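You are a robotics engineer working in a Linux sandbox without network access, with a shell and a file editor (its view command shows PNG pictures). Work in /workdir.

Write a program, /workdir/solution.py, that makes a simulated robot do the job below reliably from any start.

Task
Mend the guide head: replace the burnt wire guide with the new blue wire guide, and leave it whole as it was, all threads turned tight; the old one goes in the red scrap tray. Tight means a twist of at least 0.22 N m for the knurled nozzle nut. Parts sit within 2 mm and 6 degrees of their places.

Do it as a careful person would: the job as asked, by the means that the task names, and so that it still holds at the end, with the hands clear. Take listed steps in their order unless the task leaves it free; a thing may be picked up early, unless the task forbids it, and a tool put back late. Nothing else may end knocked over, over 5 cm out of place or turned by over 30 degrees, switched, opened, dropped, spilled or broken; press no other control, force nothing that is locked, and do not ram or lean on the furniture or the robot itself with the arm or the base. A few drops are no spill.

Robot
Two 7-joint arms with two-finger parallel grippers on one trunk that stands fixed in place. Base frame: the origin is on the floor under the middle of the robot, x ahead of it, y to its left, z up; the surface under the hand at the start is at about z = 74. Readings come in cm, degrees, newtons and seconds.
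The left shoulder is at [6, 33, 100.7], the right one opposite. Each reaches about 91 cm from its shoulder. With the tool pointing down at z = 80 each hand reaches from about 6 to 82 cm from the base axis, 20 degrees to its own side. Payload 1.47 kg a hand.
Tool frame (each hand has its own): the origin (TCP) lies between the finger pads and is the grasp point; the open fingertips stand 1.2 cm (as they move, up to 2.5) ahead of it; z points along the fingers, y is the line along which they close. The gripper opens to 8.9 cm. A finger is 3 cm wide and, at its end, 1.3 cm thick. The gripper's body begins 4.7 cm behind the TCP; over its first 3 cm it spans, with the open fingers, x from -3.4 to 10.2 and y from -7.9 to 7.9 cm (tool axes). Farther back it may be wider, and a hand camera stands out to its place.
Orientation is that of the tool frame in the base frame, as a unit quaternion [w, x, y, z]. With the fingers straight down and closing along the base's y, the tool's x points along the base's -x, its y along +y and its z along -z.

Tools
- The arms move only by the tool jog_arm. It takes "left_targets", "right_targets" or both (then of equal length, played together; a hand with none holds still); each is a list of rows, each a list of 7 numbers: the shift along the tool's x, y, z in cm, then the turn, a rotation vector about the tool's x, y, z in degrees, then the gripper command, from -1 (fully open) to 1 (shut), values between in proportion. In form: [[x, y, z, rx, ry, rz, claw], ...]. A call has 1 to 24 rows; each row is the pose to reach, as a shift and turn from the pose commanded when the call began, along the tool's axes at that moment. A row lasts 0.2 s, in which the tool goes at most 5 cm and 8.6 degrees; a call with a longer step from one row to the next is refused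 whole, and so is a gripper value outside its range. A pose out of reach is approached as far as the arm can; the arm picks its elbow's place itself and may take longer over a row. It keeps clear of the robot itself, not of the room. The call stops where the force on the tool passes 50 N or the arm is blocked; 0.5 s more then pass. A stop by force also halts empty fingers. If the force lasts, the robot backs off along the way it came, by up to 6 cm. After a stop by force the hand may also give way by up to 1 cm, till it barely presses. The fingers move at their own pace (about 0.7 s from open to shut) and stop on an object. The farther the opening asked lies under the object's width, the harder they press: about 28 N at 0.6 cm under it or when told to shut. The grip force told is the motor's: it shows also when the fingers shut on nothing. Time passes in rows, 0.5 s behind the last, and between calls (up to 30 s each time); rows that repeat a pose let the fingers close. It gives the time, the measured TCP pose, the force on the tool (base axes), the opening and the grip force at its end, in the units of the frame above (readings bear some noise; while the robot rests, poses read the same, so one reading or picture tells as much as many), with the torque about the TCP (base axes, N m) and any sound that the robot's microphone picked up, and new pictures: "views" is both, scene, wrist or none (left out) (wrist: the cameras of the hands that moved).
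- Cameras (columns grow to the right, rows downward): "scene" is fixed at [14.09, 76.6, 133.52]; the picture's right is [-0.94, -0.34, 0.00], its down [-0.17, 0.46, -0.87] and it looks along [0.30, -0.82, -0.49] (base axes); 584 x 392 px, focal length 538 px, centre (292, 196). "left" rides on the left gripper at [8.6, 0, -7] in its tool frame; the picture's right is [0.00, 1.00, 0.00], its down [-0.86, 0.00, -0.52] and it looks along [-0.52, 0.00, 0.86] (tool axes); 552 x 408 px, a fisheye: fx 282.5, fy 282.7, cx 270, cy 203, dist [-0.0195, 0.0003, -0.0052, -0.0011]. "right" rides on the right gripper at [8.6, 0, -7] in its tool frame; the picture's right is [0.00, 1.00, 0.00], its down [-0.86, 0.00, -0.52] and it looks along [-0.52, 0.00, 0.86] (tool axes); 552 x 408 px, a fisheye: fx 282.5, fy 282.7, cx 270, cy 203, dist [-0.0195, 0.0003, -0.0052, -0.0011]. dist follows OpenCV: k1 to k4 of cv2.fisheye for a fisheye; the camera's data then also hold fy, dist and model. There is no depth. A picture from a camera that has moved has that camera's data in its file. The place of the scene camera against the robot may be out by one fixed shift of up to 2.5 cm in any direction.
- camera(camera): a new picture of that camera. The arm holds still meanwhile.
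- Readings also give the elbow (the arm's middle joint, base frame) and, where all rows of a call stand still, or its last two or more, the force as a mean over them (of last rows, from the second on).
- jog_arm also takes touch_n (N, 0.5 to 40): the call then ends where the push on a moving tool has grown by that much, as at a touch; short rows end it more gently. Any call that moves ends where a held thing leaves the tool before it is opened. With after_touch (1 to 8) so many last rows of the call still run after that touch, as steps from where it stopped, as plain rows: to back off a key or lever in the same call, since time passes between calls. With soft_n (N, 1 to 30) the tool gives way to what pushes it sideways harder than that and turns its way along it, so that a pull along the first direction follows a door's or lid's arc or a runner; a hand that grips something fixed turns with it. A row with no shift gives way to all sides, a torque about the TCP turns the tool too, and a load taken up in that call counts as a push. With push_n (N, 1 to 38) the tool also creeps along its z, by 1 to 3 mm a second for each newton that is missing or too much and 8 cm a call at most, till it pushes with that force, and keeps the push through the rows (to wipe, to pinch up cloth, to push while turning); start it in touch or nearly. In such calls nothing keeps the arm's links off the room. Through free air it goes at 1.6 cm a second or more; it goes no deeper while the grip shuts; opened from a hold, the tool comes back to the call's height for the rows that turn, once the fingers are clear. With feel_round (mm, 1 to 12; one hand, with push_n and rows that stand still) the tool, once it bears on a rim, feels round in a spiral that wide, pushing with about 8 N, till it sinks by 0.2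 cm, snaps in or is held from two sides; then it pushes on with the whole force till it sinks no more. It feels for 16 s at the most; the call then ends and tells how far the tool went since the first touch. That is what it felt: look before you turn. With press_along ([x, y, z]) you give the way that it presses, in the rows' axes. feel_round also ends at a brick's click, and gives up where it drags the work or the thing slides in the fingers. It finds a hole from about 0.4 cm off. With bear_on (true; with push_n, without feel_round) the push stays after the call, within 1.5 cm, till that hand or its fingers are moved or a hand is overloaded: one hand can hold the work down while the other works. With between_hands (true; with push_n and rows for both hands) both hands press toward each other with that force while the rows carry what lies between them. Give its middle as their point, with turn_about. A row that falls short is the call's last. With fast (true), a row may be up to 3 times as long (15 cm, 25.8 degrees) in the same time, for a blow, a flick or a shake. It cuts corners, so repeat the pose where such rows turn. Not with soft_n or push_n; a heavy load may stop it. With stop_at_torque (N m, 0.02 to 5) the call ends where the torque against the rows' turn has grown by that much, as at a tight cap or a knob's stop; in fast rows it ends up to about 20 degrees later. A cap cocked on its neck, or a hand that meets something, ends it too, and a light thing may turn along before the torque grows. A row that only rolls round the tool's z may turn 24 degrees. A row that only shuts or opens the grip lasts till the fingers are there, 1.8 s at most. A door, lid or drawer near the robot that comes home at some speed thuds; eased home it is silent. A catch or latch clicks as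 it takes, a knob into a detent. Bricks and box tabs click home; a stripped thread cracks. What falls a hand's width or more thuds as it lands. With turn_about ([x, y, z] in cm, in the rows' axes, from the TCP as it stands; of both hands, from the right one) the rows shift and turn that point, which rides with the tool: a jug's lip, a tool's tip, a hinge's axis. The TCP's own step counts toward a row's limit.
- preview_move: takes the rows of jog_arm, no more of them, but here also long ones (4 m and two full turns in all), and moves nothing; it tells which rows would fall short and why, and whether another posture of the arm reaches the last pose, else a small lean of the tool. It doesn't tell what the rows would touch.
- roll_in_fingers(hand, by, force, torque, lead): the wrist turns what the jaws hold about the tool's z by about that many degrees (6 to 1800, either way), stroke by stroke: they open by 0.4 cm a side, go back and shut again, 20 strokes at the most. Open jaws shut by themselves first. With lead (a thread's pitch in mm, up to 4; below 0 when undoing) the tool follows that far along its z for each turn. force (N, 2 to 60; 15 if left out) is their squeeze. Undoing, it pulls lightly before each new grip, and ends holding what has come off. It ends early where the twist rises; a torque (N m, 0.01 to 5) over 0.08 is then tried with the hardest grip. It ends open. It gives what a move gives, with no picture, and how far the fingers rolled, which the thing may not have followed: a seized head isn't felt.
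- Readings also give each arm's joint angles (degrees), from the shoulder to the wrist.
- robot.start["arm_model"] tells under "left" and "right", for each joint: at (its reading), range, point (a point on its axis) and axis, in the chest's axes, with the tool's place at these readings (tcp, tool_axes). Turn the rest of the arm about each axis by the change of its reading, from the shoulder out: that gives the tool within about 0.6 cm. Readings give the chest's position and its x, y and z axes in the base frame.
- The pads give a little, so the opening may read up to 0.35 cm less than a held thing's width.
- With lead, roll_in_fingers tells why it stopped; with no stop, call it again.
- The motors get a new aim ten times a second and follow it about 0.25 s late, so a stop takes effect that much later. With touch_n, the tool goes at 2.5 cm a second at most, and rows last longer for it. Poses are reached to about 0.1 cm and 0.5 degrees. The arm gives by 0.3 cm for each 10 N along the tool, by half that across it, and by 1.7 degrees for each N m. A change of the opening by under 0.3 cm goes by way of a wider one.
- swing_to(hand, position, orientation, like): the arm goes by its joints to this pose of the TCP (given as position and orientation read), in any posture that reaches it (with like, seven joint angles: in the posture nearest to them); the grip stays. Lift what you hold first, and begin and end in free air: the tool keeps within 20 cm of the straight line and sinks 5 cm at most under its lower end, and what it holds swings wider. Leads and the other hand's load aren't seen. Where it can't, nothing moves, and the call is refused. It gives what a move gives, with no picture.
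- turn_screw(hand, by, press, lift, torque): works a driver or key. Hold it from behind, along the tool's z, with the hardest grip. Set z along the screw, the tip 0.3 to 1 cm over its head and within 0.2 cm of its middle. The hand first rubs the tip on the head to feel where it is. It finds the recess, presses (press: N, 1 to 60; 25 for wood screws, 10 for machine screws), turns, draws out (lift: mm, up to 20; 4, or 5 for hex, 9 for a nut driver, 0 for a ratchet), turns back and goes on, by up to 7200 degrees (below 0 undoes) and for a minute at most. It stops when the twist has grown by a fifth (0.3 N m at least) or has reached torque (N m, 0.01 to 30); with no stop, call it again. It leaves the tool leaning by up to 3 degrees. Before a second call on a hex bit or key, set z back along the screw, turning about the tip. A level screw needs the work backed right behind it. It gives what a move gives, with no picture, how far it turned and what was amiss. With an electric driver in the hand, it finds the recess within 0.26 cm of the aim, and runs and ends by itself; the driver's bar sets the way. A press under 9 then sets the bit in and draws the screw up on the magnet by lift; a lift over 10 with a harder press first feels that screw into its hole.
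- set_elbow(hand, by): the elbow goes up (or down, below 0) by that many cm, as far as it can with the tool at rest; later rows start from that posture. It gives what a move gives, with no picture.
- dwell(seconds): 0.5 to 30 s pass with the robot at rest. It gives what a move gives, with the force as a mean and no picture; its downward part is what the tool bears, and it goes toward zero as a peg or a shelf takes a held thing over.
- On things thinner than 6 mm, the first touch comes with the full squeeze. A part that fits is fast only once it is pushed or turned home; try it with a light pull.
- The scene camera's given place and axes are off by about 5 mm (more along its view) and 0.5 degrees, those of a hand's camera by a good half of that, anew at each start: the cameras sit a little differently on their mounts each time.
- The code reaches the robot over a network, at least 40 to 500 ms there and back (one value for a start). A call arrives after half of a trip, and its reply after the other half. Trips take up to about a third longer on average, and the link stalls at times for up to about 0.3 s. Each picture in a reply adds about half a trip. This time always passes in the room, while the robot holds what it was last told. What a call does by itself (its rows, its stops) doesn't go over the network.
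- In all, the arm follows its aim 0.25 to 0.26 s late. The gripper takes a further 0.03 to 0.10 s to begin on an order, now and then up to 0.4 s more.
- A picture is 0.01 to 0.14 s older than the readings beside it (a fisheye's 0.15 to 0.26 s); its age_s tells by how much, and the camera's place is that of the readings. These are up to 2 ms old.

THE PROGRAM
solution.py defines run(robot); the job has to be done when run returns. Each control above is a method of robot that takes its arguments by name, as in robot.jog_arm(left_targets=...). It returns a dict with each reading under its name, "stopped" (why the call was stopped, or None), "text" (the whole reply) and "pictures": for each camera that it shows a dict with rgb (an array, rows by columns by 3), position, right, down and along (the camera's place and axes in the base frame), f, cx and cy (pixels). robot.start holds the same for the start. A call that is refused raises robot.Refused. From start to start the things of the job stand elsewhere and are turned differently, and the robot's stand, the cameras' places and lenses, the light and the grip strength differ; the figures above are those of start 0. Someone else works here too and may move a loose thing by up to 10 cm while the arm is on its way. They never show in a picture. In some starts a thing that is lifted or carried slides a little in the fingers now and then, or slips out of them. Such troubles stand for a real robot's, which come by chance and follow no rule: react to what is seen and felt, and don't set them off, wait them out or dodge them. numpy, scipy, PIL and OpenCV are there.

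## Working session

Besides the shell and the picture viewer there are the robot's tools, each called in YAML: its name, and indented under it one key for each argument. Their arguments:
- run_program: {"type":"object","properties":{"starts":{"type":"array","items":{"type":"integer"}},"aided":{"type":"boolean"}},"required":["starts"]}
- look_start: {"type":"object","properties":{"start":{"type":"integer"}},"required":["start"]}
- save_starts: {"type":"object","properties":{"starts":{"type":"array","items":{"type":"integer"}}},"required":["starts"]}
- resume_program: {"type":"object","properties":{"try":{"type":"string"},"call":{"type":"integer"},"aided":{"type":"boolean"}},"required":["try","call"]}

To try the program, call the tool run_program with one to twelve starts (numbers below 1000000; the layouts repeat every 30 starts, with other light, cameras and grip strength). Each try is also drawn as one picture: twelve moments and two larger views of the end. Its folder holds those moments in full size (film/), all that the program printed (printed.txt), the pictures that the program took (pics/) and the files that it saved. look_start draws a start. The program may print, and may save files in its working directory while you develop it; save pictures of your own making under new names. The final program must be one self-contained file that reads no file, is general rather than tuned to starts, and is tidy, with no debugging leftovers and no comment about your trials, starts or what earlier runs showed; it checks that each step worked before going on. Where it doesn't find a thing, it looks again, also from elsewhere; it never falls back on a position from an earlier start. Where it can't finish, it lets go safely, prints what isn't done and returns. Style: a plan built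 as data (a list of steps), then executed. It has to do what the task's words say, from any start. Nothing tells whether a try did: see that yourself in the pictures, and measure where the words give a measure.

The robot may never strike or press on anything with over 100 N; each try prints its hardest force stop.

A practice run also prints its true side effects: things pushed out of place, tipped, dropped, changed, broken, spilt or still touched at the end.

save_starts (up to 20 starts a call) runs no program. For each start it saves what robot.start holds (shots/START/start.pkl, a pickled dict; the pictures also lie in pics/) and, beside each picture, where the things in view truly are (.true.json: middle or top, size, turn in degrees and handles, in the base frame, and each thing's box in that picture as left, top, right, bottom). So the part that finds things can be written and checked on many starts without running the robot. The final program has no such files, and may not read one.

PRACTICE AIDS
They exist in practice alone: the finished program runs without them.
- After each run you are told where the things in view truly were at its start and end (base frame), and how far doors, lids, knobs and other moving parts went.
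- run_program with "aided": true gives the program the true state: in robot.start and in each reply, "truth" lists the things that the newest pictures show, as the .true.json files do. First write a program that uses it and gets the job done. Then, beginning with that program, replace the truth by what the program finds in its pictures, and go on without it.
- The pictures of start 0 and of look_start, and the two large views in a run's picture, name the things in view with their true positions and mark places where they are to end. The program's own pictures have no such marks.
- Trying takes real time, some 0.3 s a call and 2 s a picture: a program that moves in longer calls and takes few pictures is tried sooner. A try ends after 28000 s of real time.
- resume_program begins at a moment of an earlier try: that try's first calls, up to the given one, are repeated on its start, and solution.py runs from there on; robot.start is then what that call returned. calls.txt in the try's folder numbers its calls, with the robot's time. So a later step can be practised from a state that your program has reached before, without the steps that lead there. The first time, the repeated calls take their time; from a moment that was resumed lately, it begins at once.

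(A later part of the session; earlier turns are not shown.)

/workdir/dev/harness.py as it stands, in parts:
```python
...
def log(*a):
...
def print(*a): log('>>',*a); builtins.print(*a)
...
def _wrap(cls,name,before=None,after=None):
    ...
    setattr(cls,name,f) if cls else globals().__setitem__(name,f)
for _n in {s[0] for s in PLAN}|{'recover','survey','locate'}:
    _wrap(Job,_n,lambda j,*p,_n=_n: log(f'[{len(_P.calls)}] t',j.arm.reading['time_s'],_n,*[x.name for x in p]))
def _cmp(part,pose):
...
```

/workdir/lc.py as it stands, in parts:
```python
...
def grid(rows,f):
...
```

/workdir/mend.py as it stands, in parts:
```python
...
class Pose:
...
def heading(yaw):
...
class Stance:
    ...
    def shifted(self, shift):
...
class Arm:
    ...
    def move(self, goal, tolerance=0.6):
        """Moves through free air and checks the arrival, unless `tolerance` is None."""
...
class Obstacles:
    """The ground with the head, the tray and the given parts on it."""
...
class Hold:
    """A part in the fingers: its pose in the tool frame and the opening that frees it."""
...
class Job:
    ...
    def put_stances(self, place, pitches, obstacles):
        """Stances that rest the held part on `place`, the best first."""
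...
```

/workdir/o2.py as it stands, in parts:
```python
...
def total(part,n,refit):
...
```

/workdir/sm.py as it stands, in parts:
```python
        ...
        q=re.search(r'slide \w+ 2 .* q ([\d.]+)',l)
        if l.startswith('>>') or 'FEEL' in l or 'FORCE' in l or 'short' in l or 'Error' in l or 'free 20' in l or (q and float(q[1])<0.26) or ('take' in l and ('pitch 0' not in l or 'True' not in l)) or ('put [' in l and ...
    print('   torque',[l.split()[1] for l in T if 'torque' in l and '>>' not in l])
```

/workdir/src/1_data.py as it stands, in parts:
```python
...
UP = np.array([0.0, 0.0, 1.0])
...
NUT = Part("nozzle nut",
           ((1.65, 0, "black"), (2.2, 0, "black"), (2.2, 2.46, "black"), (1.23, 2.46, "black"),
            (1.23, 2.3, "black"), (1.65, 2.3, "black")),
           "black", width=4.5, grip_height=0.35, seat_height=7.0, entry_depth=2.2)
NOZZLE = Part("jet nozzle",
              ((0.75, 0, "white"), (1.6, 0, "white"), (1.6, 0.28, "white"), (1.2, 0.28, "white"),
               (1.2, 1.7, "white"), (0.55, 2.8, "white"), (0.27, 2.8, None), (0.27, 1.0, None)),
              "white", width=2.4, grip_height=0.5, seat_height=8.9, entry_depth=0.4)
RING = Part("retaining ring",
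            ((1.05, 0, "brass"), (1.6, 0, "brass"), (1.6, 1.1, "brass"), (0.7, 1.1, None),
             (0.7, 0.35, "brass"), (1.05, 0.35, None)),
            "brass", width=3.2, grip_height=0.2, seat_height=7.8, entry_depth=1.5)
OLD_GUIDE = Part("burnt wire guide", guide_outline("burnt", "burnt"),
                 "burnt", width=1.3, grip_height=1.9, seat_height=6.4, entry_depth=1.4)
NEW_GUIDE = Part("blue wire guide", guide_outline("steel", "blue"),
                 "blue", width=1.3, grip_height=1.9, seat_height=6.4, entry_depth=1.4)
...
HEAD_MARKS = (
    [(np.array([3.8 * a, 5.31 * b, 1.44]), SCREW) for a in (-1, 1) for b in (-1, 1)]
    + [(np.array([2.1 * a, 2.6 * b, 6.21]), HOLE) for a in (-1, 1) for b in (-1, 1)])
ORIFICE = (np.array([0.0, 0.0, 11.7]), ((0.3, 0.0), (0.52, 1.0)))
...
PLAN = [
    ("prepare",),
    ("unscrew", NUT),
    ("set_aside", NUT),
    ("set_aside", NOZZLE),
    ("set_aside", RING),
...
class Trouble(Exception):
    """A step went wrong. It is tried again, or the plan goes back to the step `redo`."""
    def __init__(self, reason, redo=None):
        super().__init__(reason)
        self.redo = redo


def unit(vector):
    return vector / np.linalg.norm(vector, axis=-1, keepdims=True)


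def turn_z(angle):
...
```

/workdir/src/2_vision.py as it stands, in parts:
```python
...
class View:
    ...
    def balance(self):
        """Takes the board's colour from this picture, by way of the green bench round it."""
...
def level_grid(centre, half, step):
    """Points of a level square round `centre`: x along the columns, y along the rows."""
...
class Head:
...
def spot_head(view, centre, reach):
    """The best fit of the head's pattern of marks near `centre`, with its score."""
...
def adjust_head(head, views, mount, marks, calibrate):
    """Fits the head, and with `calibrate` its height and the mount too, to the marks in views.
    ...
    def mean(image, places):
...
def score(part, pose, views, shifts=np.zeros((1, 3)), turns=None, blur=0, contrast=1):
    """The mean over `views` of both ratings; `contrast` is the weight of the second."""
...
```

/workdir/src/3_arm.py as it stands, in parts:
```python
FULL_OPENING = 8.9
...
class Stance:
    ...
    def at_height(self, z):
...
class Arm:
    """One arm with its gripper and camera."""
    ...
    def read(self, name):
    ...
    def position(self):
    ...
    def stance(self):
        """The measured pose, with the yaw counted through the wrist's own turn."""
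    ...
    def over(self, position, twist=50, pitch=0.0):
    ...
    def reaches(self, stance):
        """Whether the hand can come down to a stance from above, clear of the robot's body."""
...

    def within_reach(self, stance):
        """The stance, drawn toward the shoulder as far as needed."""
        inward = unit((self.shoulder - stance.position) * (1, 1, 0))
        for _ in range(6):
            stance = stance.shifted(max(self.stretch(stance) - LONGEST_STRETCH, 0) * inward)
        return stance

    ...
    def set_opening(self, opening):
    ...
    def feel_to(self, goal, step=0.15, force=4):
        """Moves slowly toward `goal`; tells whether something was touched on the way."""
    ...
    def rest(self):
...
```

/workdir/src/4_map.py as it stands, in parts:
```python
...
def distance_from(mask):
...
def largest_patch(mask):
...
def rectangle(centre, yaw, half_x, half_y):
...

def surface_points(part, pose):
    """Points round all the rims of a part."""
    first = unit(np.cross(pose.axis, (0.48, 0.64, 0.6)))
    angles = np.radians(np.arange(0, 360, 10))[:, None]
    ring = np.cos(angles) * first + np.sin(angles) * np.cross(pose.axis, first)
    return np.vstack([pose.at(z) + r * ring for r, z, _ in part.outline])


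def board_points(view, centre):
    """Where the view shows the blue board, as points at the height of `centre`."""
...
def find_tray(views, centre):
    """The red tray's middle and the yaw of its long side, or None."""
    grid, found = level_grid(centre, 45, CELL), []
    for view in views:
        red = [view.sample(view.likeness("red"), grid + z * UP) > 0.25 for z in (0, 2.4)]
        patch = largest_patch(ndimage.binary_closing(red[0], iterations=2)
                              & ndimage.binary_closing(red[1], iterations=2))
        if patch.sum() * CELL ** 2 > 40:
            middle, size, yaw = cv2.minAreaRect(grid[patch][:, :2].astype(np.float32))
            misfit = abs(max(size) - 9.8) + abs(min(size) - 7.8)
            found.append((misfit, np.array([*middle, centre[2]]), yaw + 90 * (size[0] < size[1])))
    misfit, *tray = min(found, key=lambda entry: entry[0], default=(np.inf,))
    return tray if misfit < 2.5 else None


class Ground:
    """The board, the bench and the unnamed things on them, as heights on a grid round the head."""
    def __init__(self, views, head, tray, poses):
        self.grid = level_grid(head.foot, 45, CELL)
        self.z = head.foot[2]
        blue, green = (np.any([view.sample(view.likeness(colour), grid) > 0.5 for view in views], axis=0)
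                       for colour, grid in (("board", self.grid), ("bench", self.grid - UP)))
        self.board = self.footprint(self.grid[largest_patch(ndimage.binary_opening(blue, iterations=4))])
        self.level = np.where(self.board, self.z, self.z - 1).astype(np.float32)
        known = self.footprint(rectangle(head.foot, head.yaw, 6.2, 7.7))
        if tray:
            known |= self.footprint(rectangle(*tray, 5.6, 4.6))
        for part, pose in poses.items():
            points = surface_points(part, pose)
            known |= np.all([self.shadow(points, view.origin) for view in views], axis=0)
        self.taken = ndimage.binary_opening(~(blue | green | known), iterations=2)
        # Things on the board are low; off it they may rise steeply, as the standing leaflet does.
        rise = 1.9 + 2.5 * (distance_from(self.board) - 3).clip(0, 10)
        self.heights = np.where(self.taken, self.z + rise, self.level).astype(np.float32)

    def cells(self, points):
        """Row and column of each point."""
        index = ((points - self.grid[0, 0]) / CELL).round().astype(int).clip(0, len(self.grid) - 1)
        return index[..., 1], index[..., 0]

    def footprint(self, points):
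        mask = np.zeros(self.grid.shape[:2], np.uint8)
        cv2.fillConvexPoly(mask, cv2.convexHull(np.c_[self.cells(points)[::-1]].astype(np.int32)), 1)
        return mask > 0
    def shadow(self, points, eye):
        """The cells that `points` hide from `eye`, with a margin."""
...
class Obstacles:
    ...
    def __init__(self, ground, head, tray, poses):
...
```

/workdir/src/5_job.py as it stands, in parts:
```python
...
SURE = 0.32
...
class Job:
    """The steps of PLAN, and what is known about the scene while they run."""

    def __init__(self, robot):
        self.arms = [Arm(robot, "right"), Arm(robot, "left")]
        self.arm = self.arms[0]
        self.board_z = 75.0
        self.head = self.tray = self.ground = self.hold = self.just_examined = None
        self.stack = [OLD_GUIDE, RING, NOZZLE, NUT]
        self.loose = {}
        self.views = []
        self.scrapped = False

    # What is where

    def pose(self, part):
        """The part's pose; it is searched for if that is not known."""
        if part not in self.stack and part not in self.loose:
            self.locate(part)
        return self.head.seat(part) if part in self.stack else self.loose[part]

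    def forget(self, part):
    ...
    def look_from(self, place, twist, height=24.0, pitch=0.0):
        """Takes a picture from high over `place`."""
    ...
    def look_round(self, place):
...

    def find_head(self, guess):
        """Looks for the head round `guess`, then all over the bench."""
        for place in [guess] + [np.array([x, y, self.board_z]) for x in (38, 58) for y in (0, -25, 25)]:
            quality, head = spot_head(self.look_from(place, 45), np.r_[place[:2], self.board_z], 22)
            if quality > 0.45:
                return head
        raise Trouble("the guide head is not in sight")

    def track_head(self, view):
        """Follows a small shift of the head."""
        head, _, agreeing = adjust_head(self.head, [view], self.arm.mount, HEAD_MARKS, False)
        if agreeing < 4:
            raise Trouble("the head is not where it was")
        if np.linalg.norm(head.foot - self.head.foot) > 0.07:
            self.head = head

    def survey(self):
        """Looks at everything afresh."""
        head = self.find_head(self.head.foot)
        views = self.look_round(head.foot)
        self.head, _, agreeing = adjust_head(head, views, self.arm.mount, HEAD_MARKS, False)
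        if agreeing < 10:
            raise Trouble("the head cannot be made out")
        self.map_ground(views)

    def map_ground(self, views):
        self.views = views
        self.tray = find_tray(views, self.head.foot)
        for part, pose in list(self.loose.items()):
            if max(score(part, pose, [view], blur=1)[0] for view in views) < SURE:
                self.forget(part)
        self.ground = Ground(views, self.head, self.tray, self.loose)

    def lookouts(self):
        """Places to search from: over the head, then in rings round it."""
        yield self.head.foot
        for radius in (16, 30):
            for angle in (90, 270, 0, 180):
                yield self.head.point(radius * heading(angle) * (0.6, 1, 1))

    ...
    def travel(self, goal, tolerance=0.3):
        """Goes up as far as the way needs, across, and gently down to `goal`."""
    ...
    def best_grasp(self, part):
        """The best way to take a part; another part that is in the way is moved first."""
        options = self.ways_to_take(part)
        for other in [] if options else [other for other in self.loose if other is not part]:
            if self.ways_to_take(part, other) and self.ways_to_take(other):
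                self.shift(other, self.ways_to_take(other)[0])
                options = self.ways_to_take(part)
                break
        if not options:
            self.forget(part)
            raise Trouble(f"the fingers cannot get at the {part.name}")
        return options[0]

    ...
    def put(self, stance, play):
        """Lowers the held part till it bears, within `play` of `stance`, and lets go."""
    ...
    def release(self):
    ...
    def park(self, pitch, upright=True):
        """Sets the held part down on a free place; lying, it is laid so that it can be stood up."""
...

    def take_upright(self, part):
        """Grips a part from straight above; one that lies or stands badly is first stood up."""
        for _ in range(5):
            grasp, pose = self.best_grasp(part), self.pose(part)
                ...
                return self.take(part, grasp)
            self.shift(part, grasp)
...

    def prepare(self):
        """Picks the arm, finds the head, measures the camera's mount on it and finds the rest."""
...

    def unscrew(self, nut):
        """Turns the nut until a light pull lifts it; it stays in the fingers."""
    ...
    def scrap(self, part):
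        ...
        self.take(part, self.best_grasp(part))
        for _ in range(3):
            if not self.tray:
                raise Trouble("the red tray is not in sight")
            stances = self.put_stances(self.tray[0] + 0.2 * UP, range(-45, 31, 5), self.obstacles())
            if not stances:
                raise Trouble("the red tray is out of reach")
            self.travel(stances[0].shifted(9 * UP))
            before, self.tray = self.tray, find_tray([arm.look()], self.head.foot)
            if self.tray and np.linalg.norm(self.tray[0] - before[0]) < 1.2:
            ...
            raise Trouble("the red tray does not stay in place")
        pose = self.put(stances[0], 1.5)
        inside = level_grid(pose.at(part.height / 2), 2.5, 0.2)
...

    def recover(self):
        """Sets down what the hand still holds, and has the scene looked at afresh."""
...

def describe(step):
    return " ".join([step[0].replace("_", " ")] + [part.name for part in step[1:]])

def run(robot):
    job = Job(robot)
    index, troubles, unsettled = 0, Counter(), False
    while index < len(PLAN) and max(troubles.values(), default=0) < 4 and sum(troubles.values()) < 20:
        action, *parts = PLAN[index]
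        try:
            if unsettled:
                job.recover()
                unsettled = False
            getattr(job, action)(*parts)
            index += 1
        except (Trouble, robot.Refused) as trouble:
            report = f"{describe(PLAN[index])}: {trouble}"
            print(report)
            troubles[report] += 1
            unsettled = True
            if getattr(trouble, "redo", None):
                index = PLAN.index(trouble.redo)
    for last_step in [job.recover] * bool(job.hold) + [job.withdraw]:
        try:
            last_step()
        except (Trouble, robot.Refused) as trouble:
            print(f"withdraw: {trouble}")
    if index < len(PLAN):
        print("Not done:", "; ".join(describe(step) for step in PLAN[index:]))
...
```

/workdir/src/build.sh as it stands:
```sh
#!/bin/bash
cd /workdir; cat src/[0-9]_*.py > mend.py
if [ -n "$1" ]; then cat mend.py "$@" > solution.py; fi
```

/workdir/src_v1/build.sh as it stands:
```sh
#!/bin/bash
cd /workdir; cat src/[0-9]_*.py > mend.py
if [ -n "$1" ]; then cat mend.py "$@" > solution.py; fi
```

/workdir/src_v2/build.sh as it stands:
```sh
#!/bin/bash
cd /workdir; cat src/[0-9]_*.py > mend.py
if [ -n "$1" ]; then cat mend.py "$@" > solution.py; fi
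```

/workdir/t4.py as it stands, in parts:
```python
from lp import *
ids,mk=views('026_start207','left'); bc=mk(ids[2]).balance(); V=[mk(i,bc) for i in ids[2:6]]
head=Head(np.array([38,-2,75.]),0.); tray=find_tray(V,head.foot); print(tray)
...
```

View /tmp/v.png

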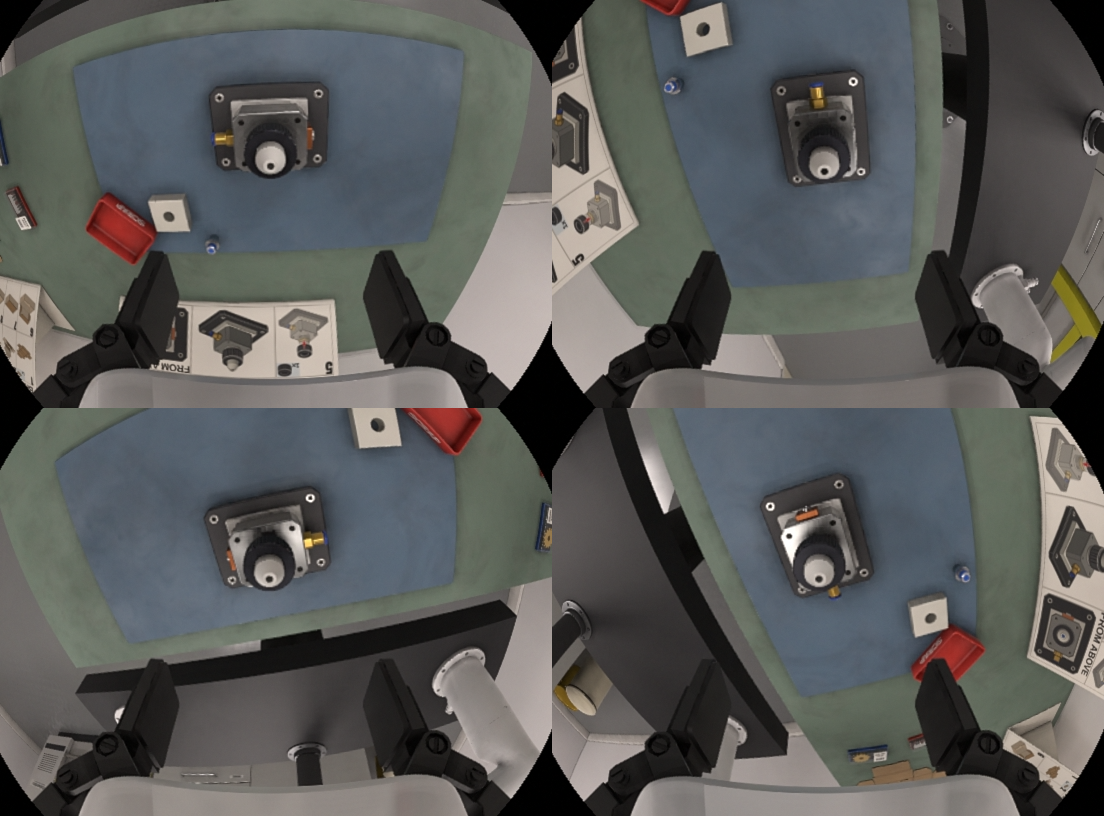

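```bash
cd /workdir; python3 - <<'E'
def sub(path,old,new):
    s=open(path).read(); assert s.count(old)==1,(path,old,s.count(old)); open(path,'w').write(s.replace(old,new))
D='src/1_data.py'; A='src/3_arm.py'; M='src/4_map.py'; J='src/5_job.py'
sub(D,'''    ("prepare",),
''','''    ("survey",),
    ("locate", NEW_GUIDE),
''')
sub(D,'''        self.redo = redo

''','''        self.redo = redo


class OutOfReach(Trouble):
    """The working arm cannot do a step; the other arm takes over."""

''')
sub(M,'''        self.board = self.footprint(self.grid[largest_patch(ndimage.binary_opening(blue, iterations=4))])
''','''        middle, size, yaw = enclose(self.grid[largest_patch(ndimage.binary_opening(blue, iterations=4))])
        self.board = self.footprint(rectangle(middle, yaw, *size / 2))
''')
sub(M,'''        if tray:
            known |= self.footprint(rectangle(*tray, 5.6, 4.6))
        for part, pose in poses.items():
            points = surface_points(part, pose)
            known |= np.all([self.shadow(points, view.origin) for view in views], axis=0)
        self.taken = ndimage.binary_opening(~(blue | green | known), iterations=2)
        # Things on the board are low; off it they may rise steeply, as the standing leaflet does.
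        rise = 1.9 + 2.5 * (distance_from(self.board) - 3).clip(0, 10)
        self.heights''','''        # Things on the board are low; off it they may rise steeply, as the standing leaflet does.
        rise = 1.9 + 2.5 * (distance_from(self.board) - 3).clip(0, 10)
        if tray:
            rim = rectangle(*tray, 5.6, 4.6)
            known |= self.footprint(rim)
            for view in views:
                rise[self.shadow(np.vstack([rim, rim + 2.6 * UP]), view.origin)] = 1.9
        for part, pose in poses.items():
            points = surface_points(part, pose)
            known |= np.all([self.shadow(points, view.origin) for view in views], axis=0)
        self.taken = ndimage.binary_opening(~(blue | green | known), iterations=2)
        self.heights''')
sub(M,'''def surface_points(part, pose):''','''def enclose(points):
    """Middle, size and yaw of the smallest rectangle round level points."""
    middle, size, yaw = cv2.minAreaRect(points[:, :2].astype(np.float32))
    return np.r_[middle, points[0, 2]], np.array(size), yaw


def surface_points(part, pose):''')
sub(M,'''            middle, size, yaw = cv2.minAreaRect(grid[patch][:, :2].astype(np.float32))
''','''            middle, size, yaw = enclose(grid[patch])
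''')
sub(M,'''(misfit, np.array([*middle, centre[2]]), yaw''','''(misfit, middle, yaw''')
s=open(J).read()
a=s.index('    def __init__(self, robot)'); b=s.index('    # What is where')
s=s[:a]+'''    def __init__(self, robot):
        arms, centre = [Arm(robot, "right"), Arm(robot, "left")], np.array([45.0, 0.0, 75.0])
        board = np.vstack([centre] + [board_points(arm.first_view, centre) for arm in arms])
        self.arm, self.idle_arm = sorted(arms, key=lambda arm: -arm.share_in_reach(board))
        self.calibrated = self.scrapped = False
        self.head = Head(board.mean(axis=0), 0.0)
        self.tray = self.ground = self.hold = self.just_examined = None
        self.stack = [OLD_GUIDE, RING, NOZZLE, NUT]
        self.loose = {}
        self.views = []

    @property
    def board_z(self):
        return self.head.foot[2]

'''+s[b:]
a=s.index('    def find_head'); b=s.index('    def track_head')
s=s[:a]+'''    def find_head(self):
        """Looks for the head where it should be, then all over the bench."""
        places = [np.array([x, y, self.board_z]) for x in (38, 58) for y in (0, -25, 25)]
        for place in [self.head.foot] + places:
            quality, head = spot_head(self.look_from(place, 45), place, 22)
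            if quality > 0.45:
                return head
        raise Trouble("the guide head is not in sight")

'''+s[b:]
a=s.index('    def survey'); b=s.index('    def lookouts')
s=s[:a]+'''    def calibrate(self, head, views):
        """Measures the camera's mount and the board's height and colour on the head."""
        arm, marks = self.arm, HEAD_MARKS + [ORIFICE] * (NOZZLE in self.stack)
        near_views = [self.look_from(head.foot, twist, 18.5, pitch)
                      for twist, pitch in ((190, -20), (110, 0), (45, 20))]
        head, mount, agreeing = adjust_head(head, views + near_views, arm.mount, marks, True)
        if agreeing < 25:
            raise Trouble("the head cannot be made out")
        arm.mount, arm.board_colour, self.calibrated = mount, views[0].balance(), True
        for view in views:
            view.board_colour = arm.board_colour
        return head

'''+s[b:]
a=s.index('    def prepare'); b=s.index('    def unscrew')
s=s[:a]+'''    def survey(self):
        """Looks at the head and everything round it afresh."""
        arm = self.arm
        if not self.calibrated:
            self.idle_arm.rest()
        head = self.find_head()
        if not arm.reaches(arm.over(head.foot + 15 * UP)):
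            raise OutOfReach("the head is out of reach")
        views = self.look_round(head.foot)
        if self.calibrated:
            head, _, agreeing = adjust_head(head, views, arm.mount, HEAD_MARKS, False)
            if agreeing < 10:
                raise Trouble("the head cannot be made out")
        else:
            head = self.calibrate(head, views)
        self.head, self.views, self.tray = head, views, find_tray(views, head.foot)
        for part, pose in list(self.loose.items()):
            if max(score(part, pose, [view], blur=1)[0] for view in views) < SURE:
                self.forget(part)
        self.ground = Ground(views, head, self.tray, self.loose)

'''+s[b:]
a=s.index('    def recover'); b=s.index('def describe')
s=s[:a]+'''    def let_go(self):
        """Sets down what the hand still holds: on a free place, or else right below."""
        arm = self.arm
        if self.hold and arm.held_width:
            with suppress(Trouble):
                self.park(arm.stance.pitch)
        if self.hold and arm.held_width:
            arm.feel_to(arm.stance.at_height(self.board_z), 0.3, 3)
            self.release()
        self.hold = None

    def withdraw(self):
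        """Empties the hand and takes it up, clear of the work."""
        self.let_go()
        self.rise(max(self.arm.position[2], self.board_z + 24))
        self.arm.set_opening(FULL_OPENING)

    def recover(self, trouble):
        self.withdraw()
        if isinstance(trouble, OutOfReach):
            self.arm, self.idle_arm, self.calibrated = self.idle_arm, self.arm, False
        self.survey()


'''+s[b:]
a=s.index('def run(robot)')
s=s[:a]+'''def run(robot):
    job, index, trouble, troubles = Job(robot), 0, None, Counter()
    while index < len(PLAN) and max(troubles.values(), default=0) < 4 and troubles.total() < 20:
        action, *parts = PLAN[index]
        try:
            if trouble:
                job.recover(trouble)
            getattr(job, action)(*parts)
            index, trouble = index + 1, None
        except (Trouble, robot.Refused) as error:
            trouble, report = error, f"{describe(PLAN[index])}: {error}"
            print(report)
            troubles[report] += 1
            if getattr(trouble, "redo", None):
                index = PLAN.index(trouble.redo)
    try:
        job.withdraw()
    except (Trouble, robot.Refused) as error:
        print(f"withdraw: {error}")
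    if index < len(PLAN):
        print("Not done:", "; ".join(describe(step) for step in PLAN[index:]))
    else:
        print("Done: the new guide is in the head and the burnt one in the tray.")
'''
open(J,'w').write(s)
sub(J,'''raise Trouble(f"the fingers cannot get at''','''raise OutOfReach(f"the fingers cannot get at''')
sub(J,'''raise Trouble("the red tray is out of reach")''','''raise OutOfReach("the red tray is out of reach")''')
sub(A,'''    def within_reach(self, stance):''','''    def share_in_reach(self, points):
        distances = np.linalg.norm((points - self.shoulder)[:, :2], axis=1)
        return np.mean((distances > 28) & (distances < 70))

    def within_reach(self, stance):''')
sub('dev/harness.py',"{s[0] for s in PLAN}|{'recover','survey','locate'}","{s[0] for s in PLAN}|{'recover'}")
sub('dev/harness.py',"*[x.name for x in p]","j.arm.side,*[getattr(x,'name','') for x in p]")
E
src/build.sh; python3 t4.py; grep -n "board_z\|map_ground\|self.arms" src/5_job.py
```

```text
[array([ 51.19, -24.56,  75.  ]), np.float64(45.0)]
left -45 .0 .0 .0 .0 R0 R0 R0 .0 .0 .0 .0 R0 R0 R0 .0 .0 .0 .0 .0 .0 .0 .0 .0 .0
left -30 .0 .0 .0 .0 R1 R0 R0 R0 R1 R2 R2 R0 R0 R0 .0 .2 .1 .0 .0 .0 .1 .2 .0 .0
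left -15 .1 .1 .1 .2 R1 R1 R1 R1 R2 R6 R4 R2 R1 R1 .1 .2 .1 .1 .1 .2 .2 .6 .4 .2
left 0 .1 .1 .1 .2 .1 .1 .1 .2 .4 .6 .4 .2 .1 .1 .1 .2 .1 .1 .1 .2 .4 .6 .4 .2
left 15 R1 R1 .1 .2 .1 .1 .1 .2 .2 .6 .4 .2 .1 .1 .1 .2 R1 R1 R1 .1 .2 .6 .4 R2
left 30 R0 R0 .0 .2 .1 .0 .0 .0 .1 .0 .0 .0 .0 .0 .0 .0 R1 R0 R0 .0 .1 .2 .2 R0
right -45 R0 R0 .0 .0 .0 .0 R0 R0 R0 R0 R0 R0 R0 .0 .0 .0 .0 .0 .0 R0 R0 R0 R0 R0
right -30 R0 R0 .0 .0 .0 .0 R1 R0 R0 R0 R0 R2 R2 R1 .0 .0 .0 .1 R1 R0 R0 R0 R1 R2
right -15 R6 R2 .1 .0 .1 .1 R1 R1 R1 R1 R2 R4 R4 R2 R1 R1 R0 R1 R1 R1 R1 R1 R2 R4
right 0 R6 R2 .2 .1 .1 .1 R2 R1 R1 R1 R2 R4 R6 R2 R2 R1 R1 R1 R2 R1 R1 R1 R2 R4
right 15 R4 R2 .1 .1 .0 .1 R1 R1 R1 R1 R2 R4 R4 R2 R1 R0 R1 R1 R1 R1 R1 R1 R2 R4
right 30 R2 R1 .0 .0 .0 .1 R1 R0 R0 R0 R1 R2 R0 R0 R0 R0 R0 R0 R1 R0 R0 R0 R0 R2
40:    def board_z(self):
67:        arm, z = self.arm, self.board_z + height
81:        places = [np.array([x, y, self.board_z]) for x in (38, 58) for y in (0, -25, 25)]
202:            self.rise(self.board_z + 33)
218:                         1.3 - obstacles.gap(lowest, 1.0), self.board_z + 3.8 - lowest[:, 2].min())
526:            arm.feel_to(arm.stance.at_height(self.board_z), 0.3, 3)
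533:        self.rise(max(self.arm.position[2], self.board_z + 24))
```

```bash
cd /workdir; cat > t5.py <<'E'
from lp import *
ids,mk=views('026_start207','left'); bc=mk(ids[2]).balance(); V=[mk(i,bc) for i in ids[2:6]]
head=Head(np.array([38,-2,75.]),0.); tray=find_tray(V,head.foot)
g=Ground(V,head,tray,{}); g.heights[:]=74; g.board[:]=False
j=Job.__new__(Job); j.arm=a=arm('left'); head=Head(np.array([0,-40,75.]),0.)
for opening in (2.9,2.2):
  j.hold=Hold(OLD_GUIDE,Pose(np.array([0,0,4.45]),np.array([0,0,-1.])),opening)
  for r in (30,65,70,74,78,81,84):
    out=[]
    for yaw in range(0,180,15):
        t=[np.r_[a.shoulder[:2]+r*heading(-40)[:2],75],yaw]; ob=Obstacles(g,head,t,{})
        S=j.put_stances(t[0]+0.2*UP,range(-45,31,5),ob); out.append('%2d/%3d'%(len(S),S[0].pitch) if S else '  --  ')
    print(opening,r,*out)
E
time python3 t5.py
```

```text
2.9 30 92/  0 96/  0 80/  0 36/  0 54/  0 87/  0 122/  0 112/  0 94/  0 82/  0 104/  0 116/  0
2.9 65 87/  0 93/  0 71/  0 36/  0 46/  0 71/  0 89/  0 95/  0 83/  0 83/  0 106/ -5 109/ -5
2.9 70 94/  0 80/  0 73/  0 45/  0 30/  0 44/  0 65/  0 71/  0 63/  0 78/  0 92/  0 91/  0
2.9 74 32/-10 28/-10 26/-10 13/-10 18/-10 24/ 10 37/ 10 26/ 10 12/ 15  2/ 15 17/ 15 19/-10
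2.9 78 14/ 20 12/-20 10/-15 10/-15 10/-15 13/ 20 20/ 20 12/ 25   --    3/-15  8/-15  4/-15
2.9 81   --    3/-25  3/-25  3/-25  3/-25  1/-25  2/ 30   --     --     --    1/-25   --  
2.9 84   --     --    1/-30  1/-30  2/-30  1/-30   --     --     --    1/-30  1/-30  1/-30
2.2 30 166/  0 170/  0 166/  0 128/  0 154/  0 169/  0 181/  0 173/  0 165/  0 144/  0 169/  0 169/  0
2.2 65 161/  0 180/  0 170/  0 134/  0 145/  0 163/  0 163/  0 173/  0 159/  0 143/  0 178/  0 173/  0
2.2 70 134/  0 132/  0 132/  0 120/  0 100/  0 123/  0 119/  0 112/  0 99/  0 115/  0 131/  0 129/  0
2.2 74 54/-10 50/-10 43/-10 25/-10 33/-10 49/-10 57/ 10 44/ 10 35/ 10 27/ 10 43/-20 48/-10
2.2 78 24/-20 19/-20 17/-15 13/-15 13/-15 18/ 20 26/ 20 21/ 25 14/ 20 11/-15 15/ 20 18/ 20
2.2 81  4/ 30  4/-25  4/-25  5/-25  4/-25  2/-25  5/ 30  4/-25  3/-25  4/-25  4/-25  4/ 30
2.2 84   --     --    1/-30  2/-30  2/-30  1/-30   --     --    1/-30  2/-30  2/-30  1/-30
real	0m14.782s
user	0m14.825s
sys	0m0.160s
```

```bash
cd /workdir; python3 - <<'E'
def sub(path,old,new):
    s=open(path).read(); assert s.count(old)==1,(path,old,s.count(old)); open(path,'w').write(s.replace(old,new))
J='src/5_job.py'
sub(J,'''        for _ in range(3):
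            if not self.tray:
                raise Trouble("the red tray is not in sight")
            stances = self.put_stances(self.tray[0] + 0.2 * UP, range(-45, 31, 5), self.obstacles())
            if not stances:
                raise OutOfReach("the red tray is out of reach")
            self.travel(stances[0].shifted(9 * UP))
''','''        self.hold.opening = min(self.hold.opening, arm.held_width + 1.0)
        for _ in range(3):
            stance = self.tray_stance()
            self.travel(stance.shifted(9 * UP))
''')
sub(J,"pose = self.put(stances[0], 1.5)","pose = self.put(stance, 1.5)")
sub(J,'''    def take_upright(self, part):''','''    def tray_stance(self):
        """A stance that rests the held part on the tray's floor, in the middle if that can be."""
        if not self.tray:
            raise Trouble("the red tray is not in sight")
        obstacles, middle = self.obstacles(), self.tray[0] + 0.2 * UP
        for offset in sorted(level_grid(np.zeros(3), 1.5, 1.5).reshape(-1, 3), key=np.linalg.norm):
            stances = self.put_stances(middle + offset, range(-45, 31, 5), obstacles)
            if stances:
                return stances[0]
        raise OutOfReach("the red tray is out of reach")

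    def take_upright(self, part):''')
E
src/build.sh; sed -n '/def scrap/,/def fit/p' src/5_job.py
cat > dev/sw.py <<'E'

# forced change of arm (development only)
_setup0=setup
def setup():
    _setup0()
    rng=np.random.default_rng(zlib.crc32(np.array(_P.start['left_position']).tobytes())+SEED); n={'k':int(rng.integers(1,7))}
    def before(j,*a):
        n['k']-=1
        if n['k']==0: raise OutOfReach('forced')
    _wrap(Job,rng.choice(['best_grasp','put']),before)
E
cat > dev/d1.py <<'E'
SEED=2
def DROPS(rng):
    S=[('set_aside',NUT),('set_aside',NOZZLE),('set_aside',RING),('scrap',OLD_GUIDE),('fit',NEW_GUIDE),('fit',RING),('fit',NOZZLE),('fit',NUT)]
    return [S[i] for i in rng.permutation(8)[:2]]
E
src/build.sh dev/harness.py dev/drops.py dev/d1.py dev/sw.py
```

```text
    def scrap(self, part):
        """Lays the part on the floor of the red tray."""
        arm = self.arm
        if self.scrapped:
            return
        if self.in_tray(self.pose(part).foot) and not self.ways_to_take(part):
            return
        self.take(part, self.best_grasp(part))
        self.hold.opening = min(self.hold.opening, arm.held_width + 1.0)
        for _ in range(3):
            stance = self.tray_stance()
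            self.travel(stance.shifted(9 * UP))
            before, self.tray = self.tray, find_tray([arm.look()], self.head.foot)
            if self.tray and np.linalg.norm(self.tray[0] - before[0]) < 1.2:
                break
        else:
            raise Trouble("the red tray does not stay in place")
        pose = self.put(stance, 1.5)
        inside = level_grid(pose.at(part.height / 2), 2.5, 0.2)
        view = arm.look()
        if view.sample(view.likeness("red"), inside).mean() < 0.2:
            raise Trouble(f"the {part.name} is not in the tray")
        self.scrapped = True

    def fit(self, part):
```

```bash
cd /workdir; cat > dev/wt.py <<'E'

# weigh the head once (development only)
def _weigh(r,dt,j):
    if getattr(j,'weighed',0) or j.arm.side!='right': return
    j.weighed=1; s=j.arm.stance
    for f in (7,12):
        log('   WEIGH',f,j.arm.feel_to(s.shifted(1.0*UP),0.3,f),j.arm.position-s.position,j.arm.read('contact_force'))
    j.arm.move(s,0.05)
_wrap(Job,'take_nut',after=_weigh)
E
src/build.sh dev/harness.py dev/drops.py dev/d1.py dev/sw.py dev/wt.py; sed -i "s/'DROP' in l/'DROP' in l or 'WEIGH' in l/" sm.py
```

```text
(no output)
```

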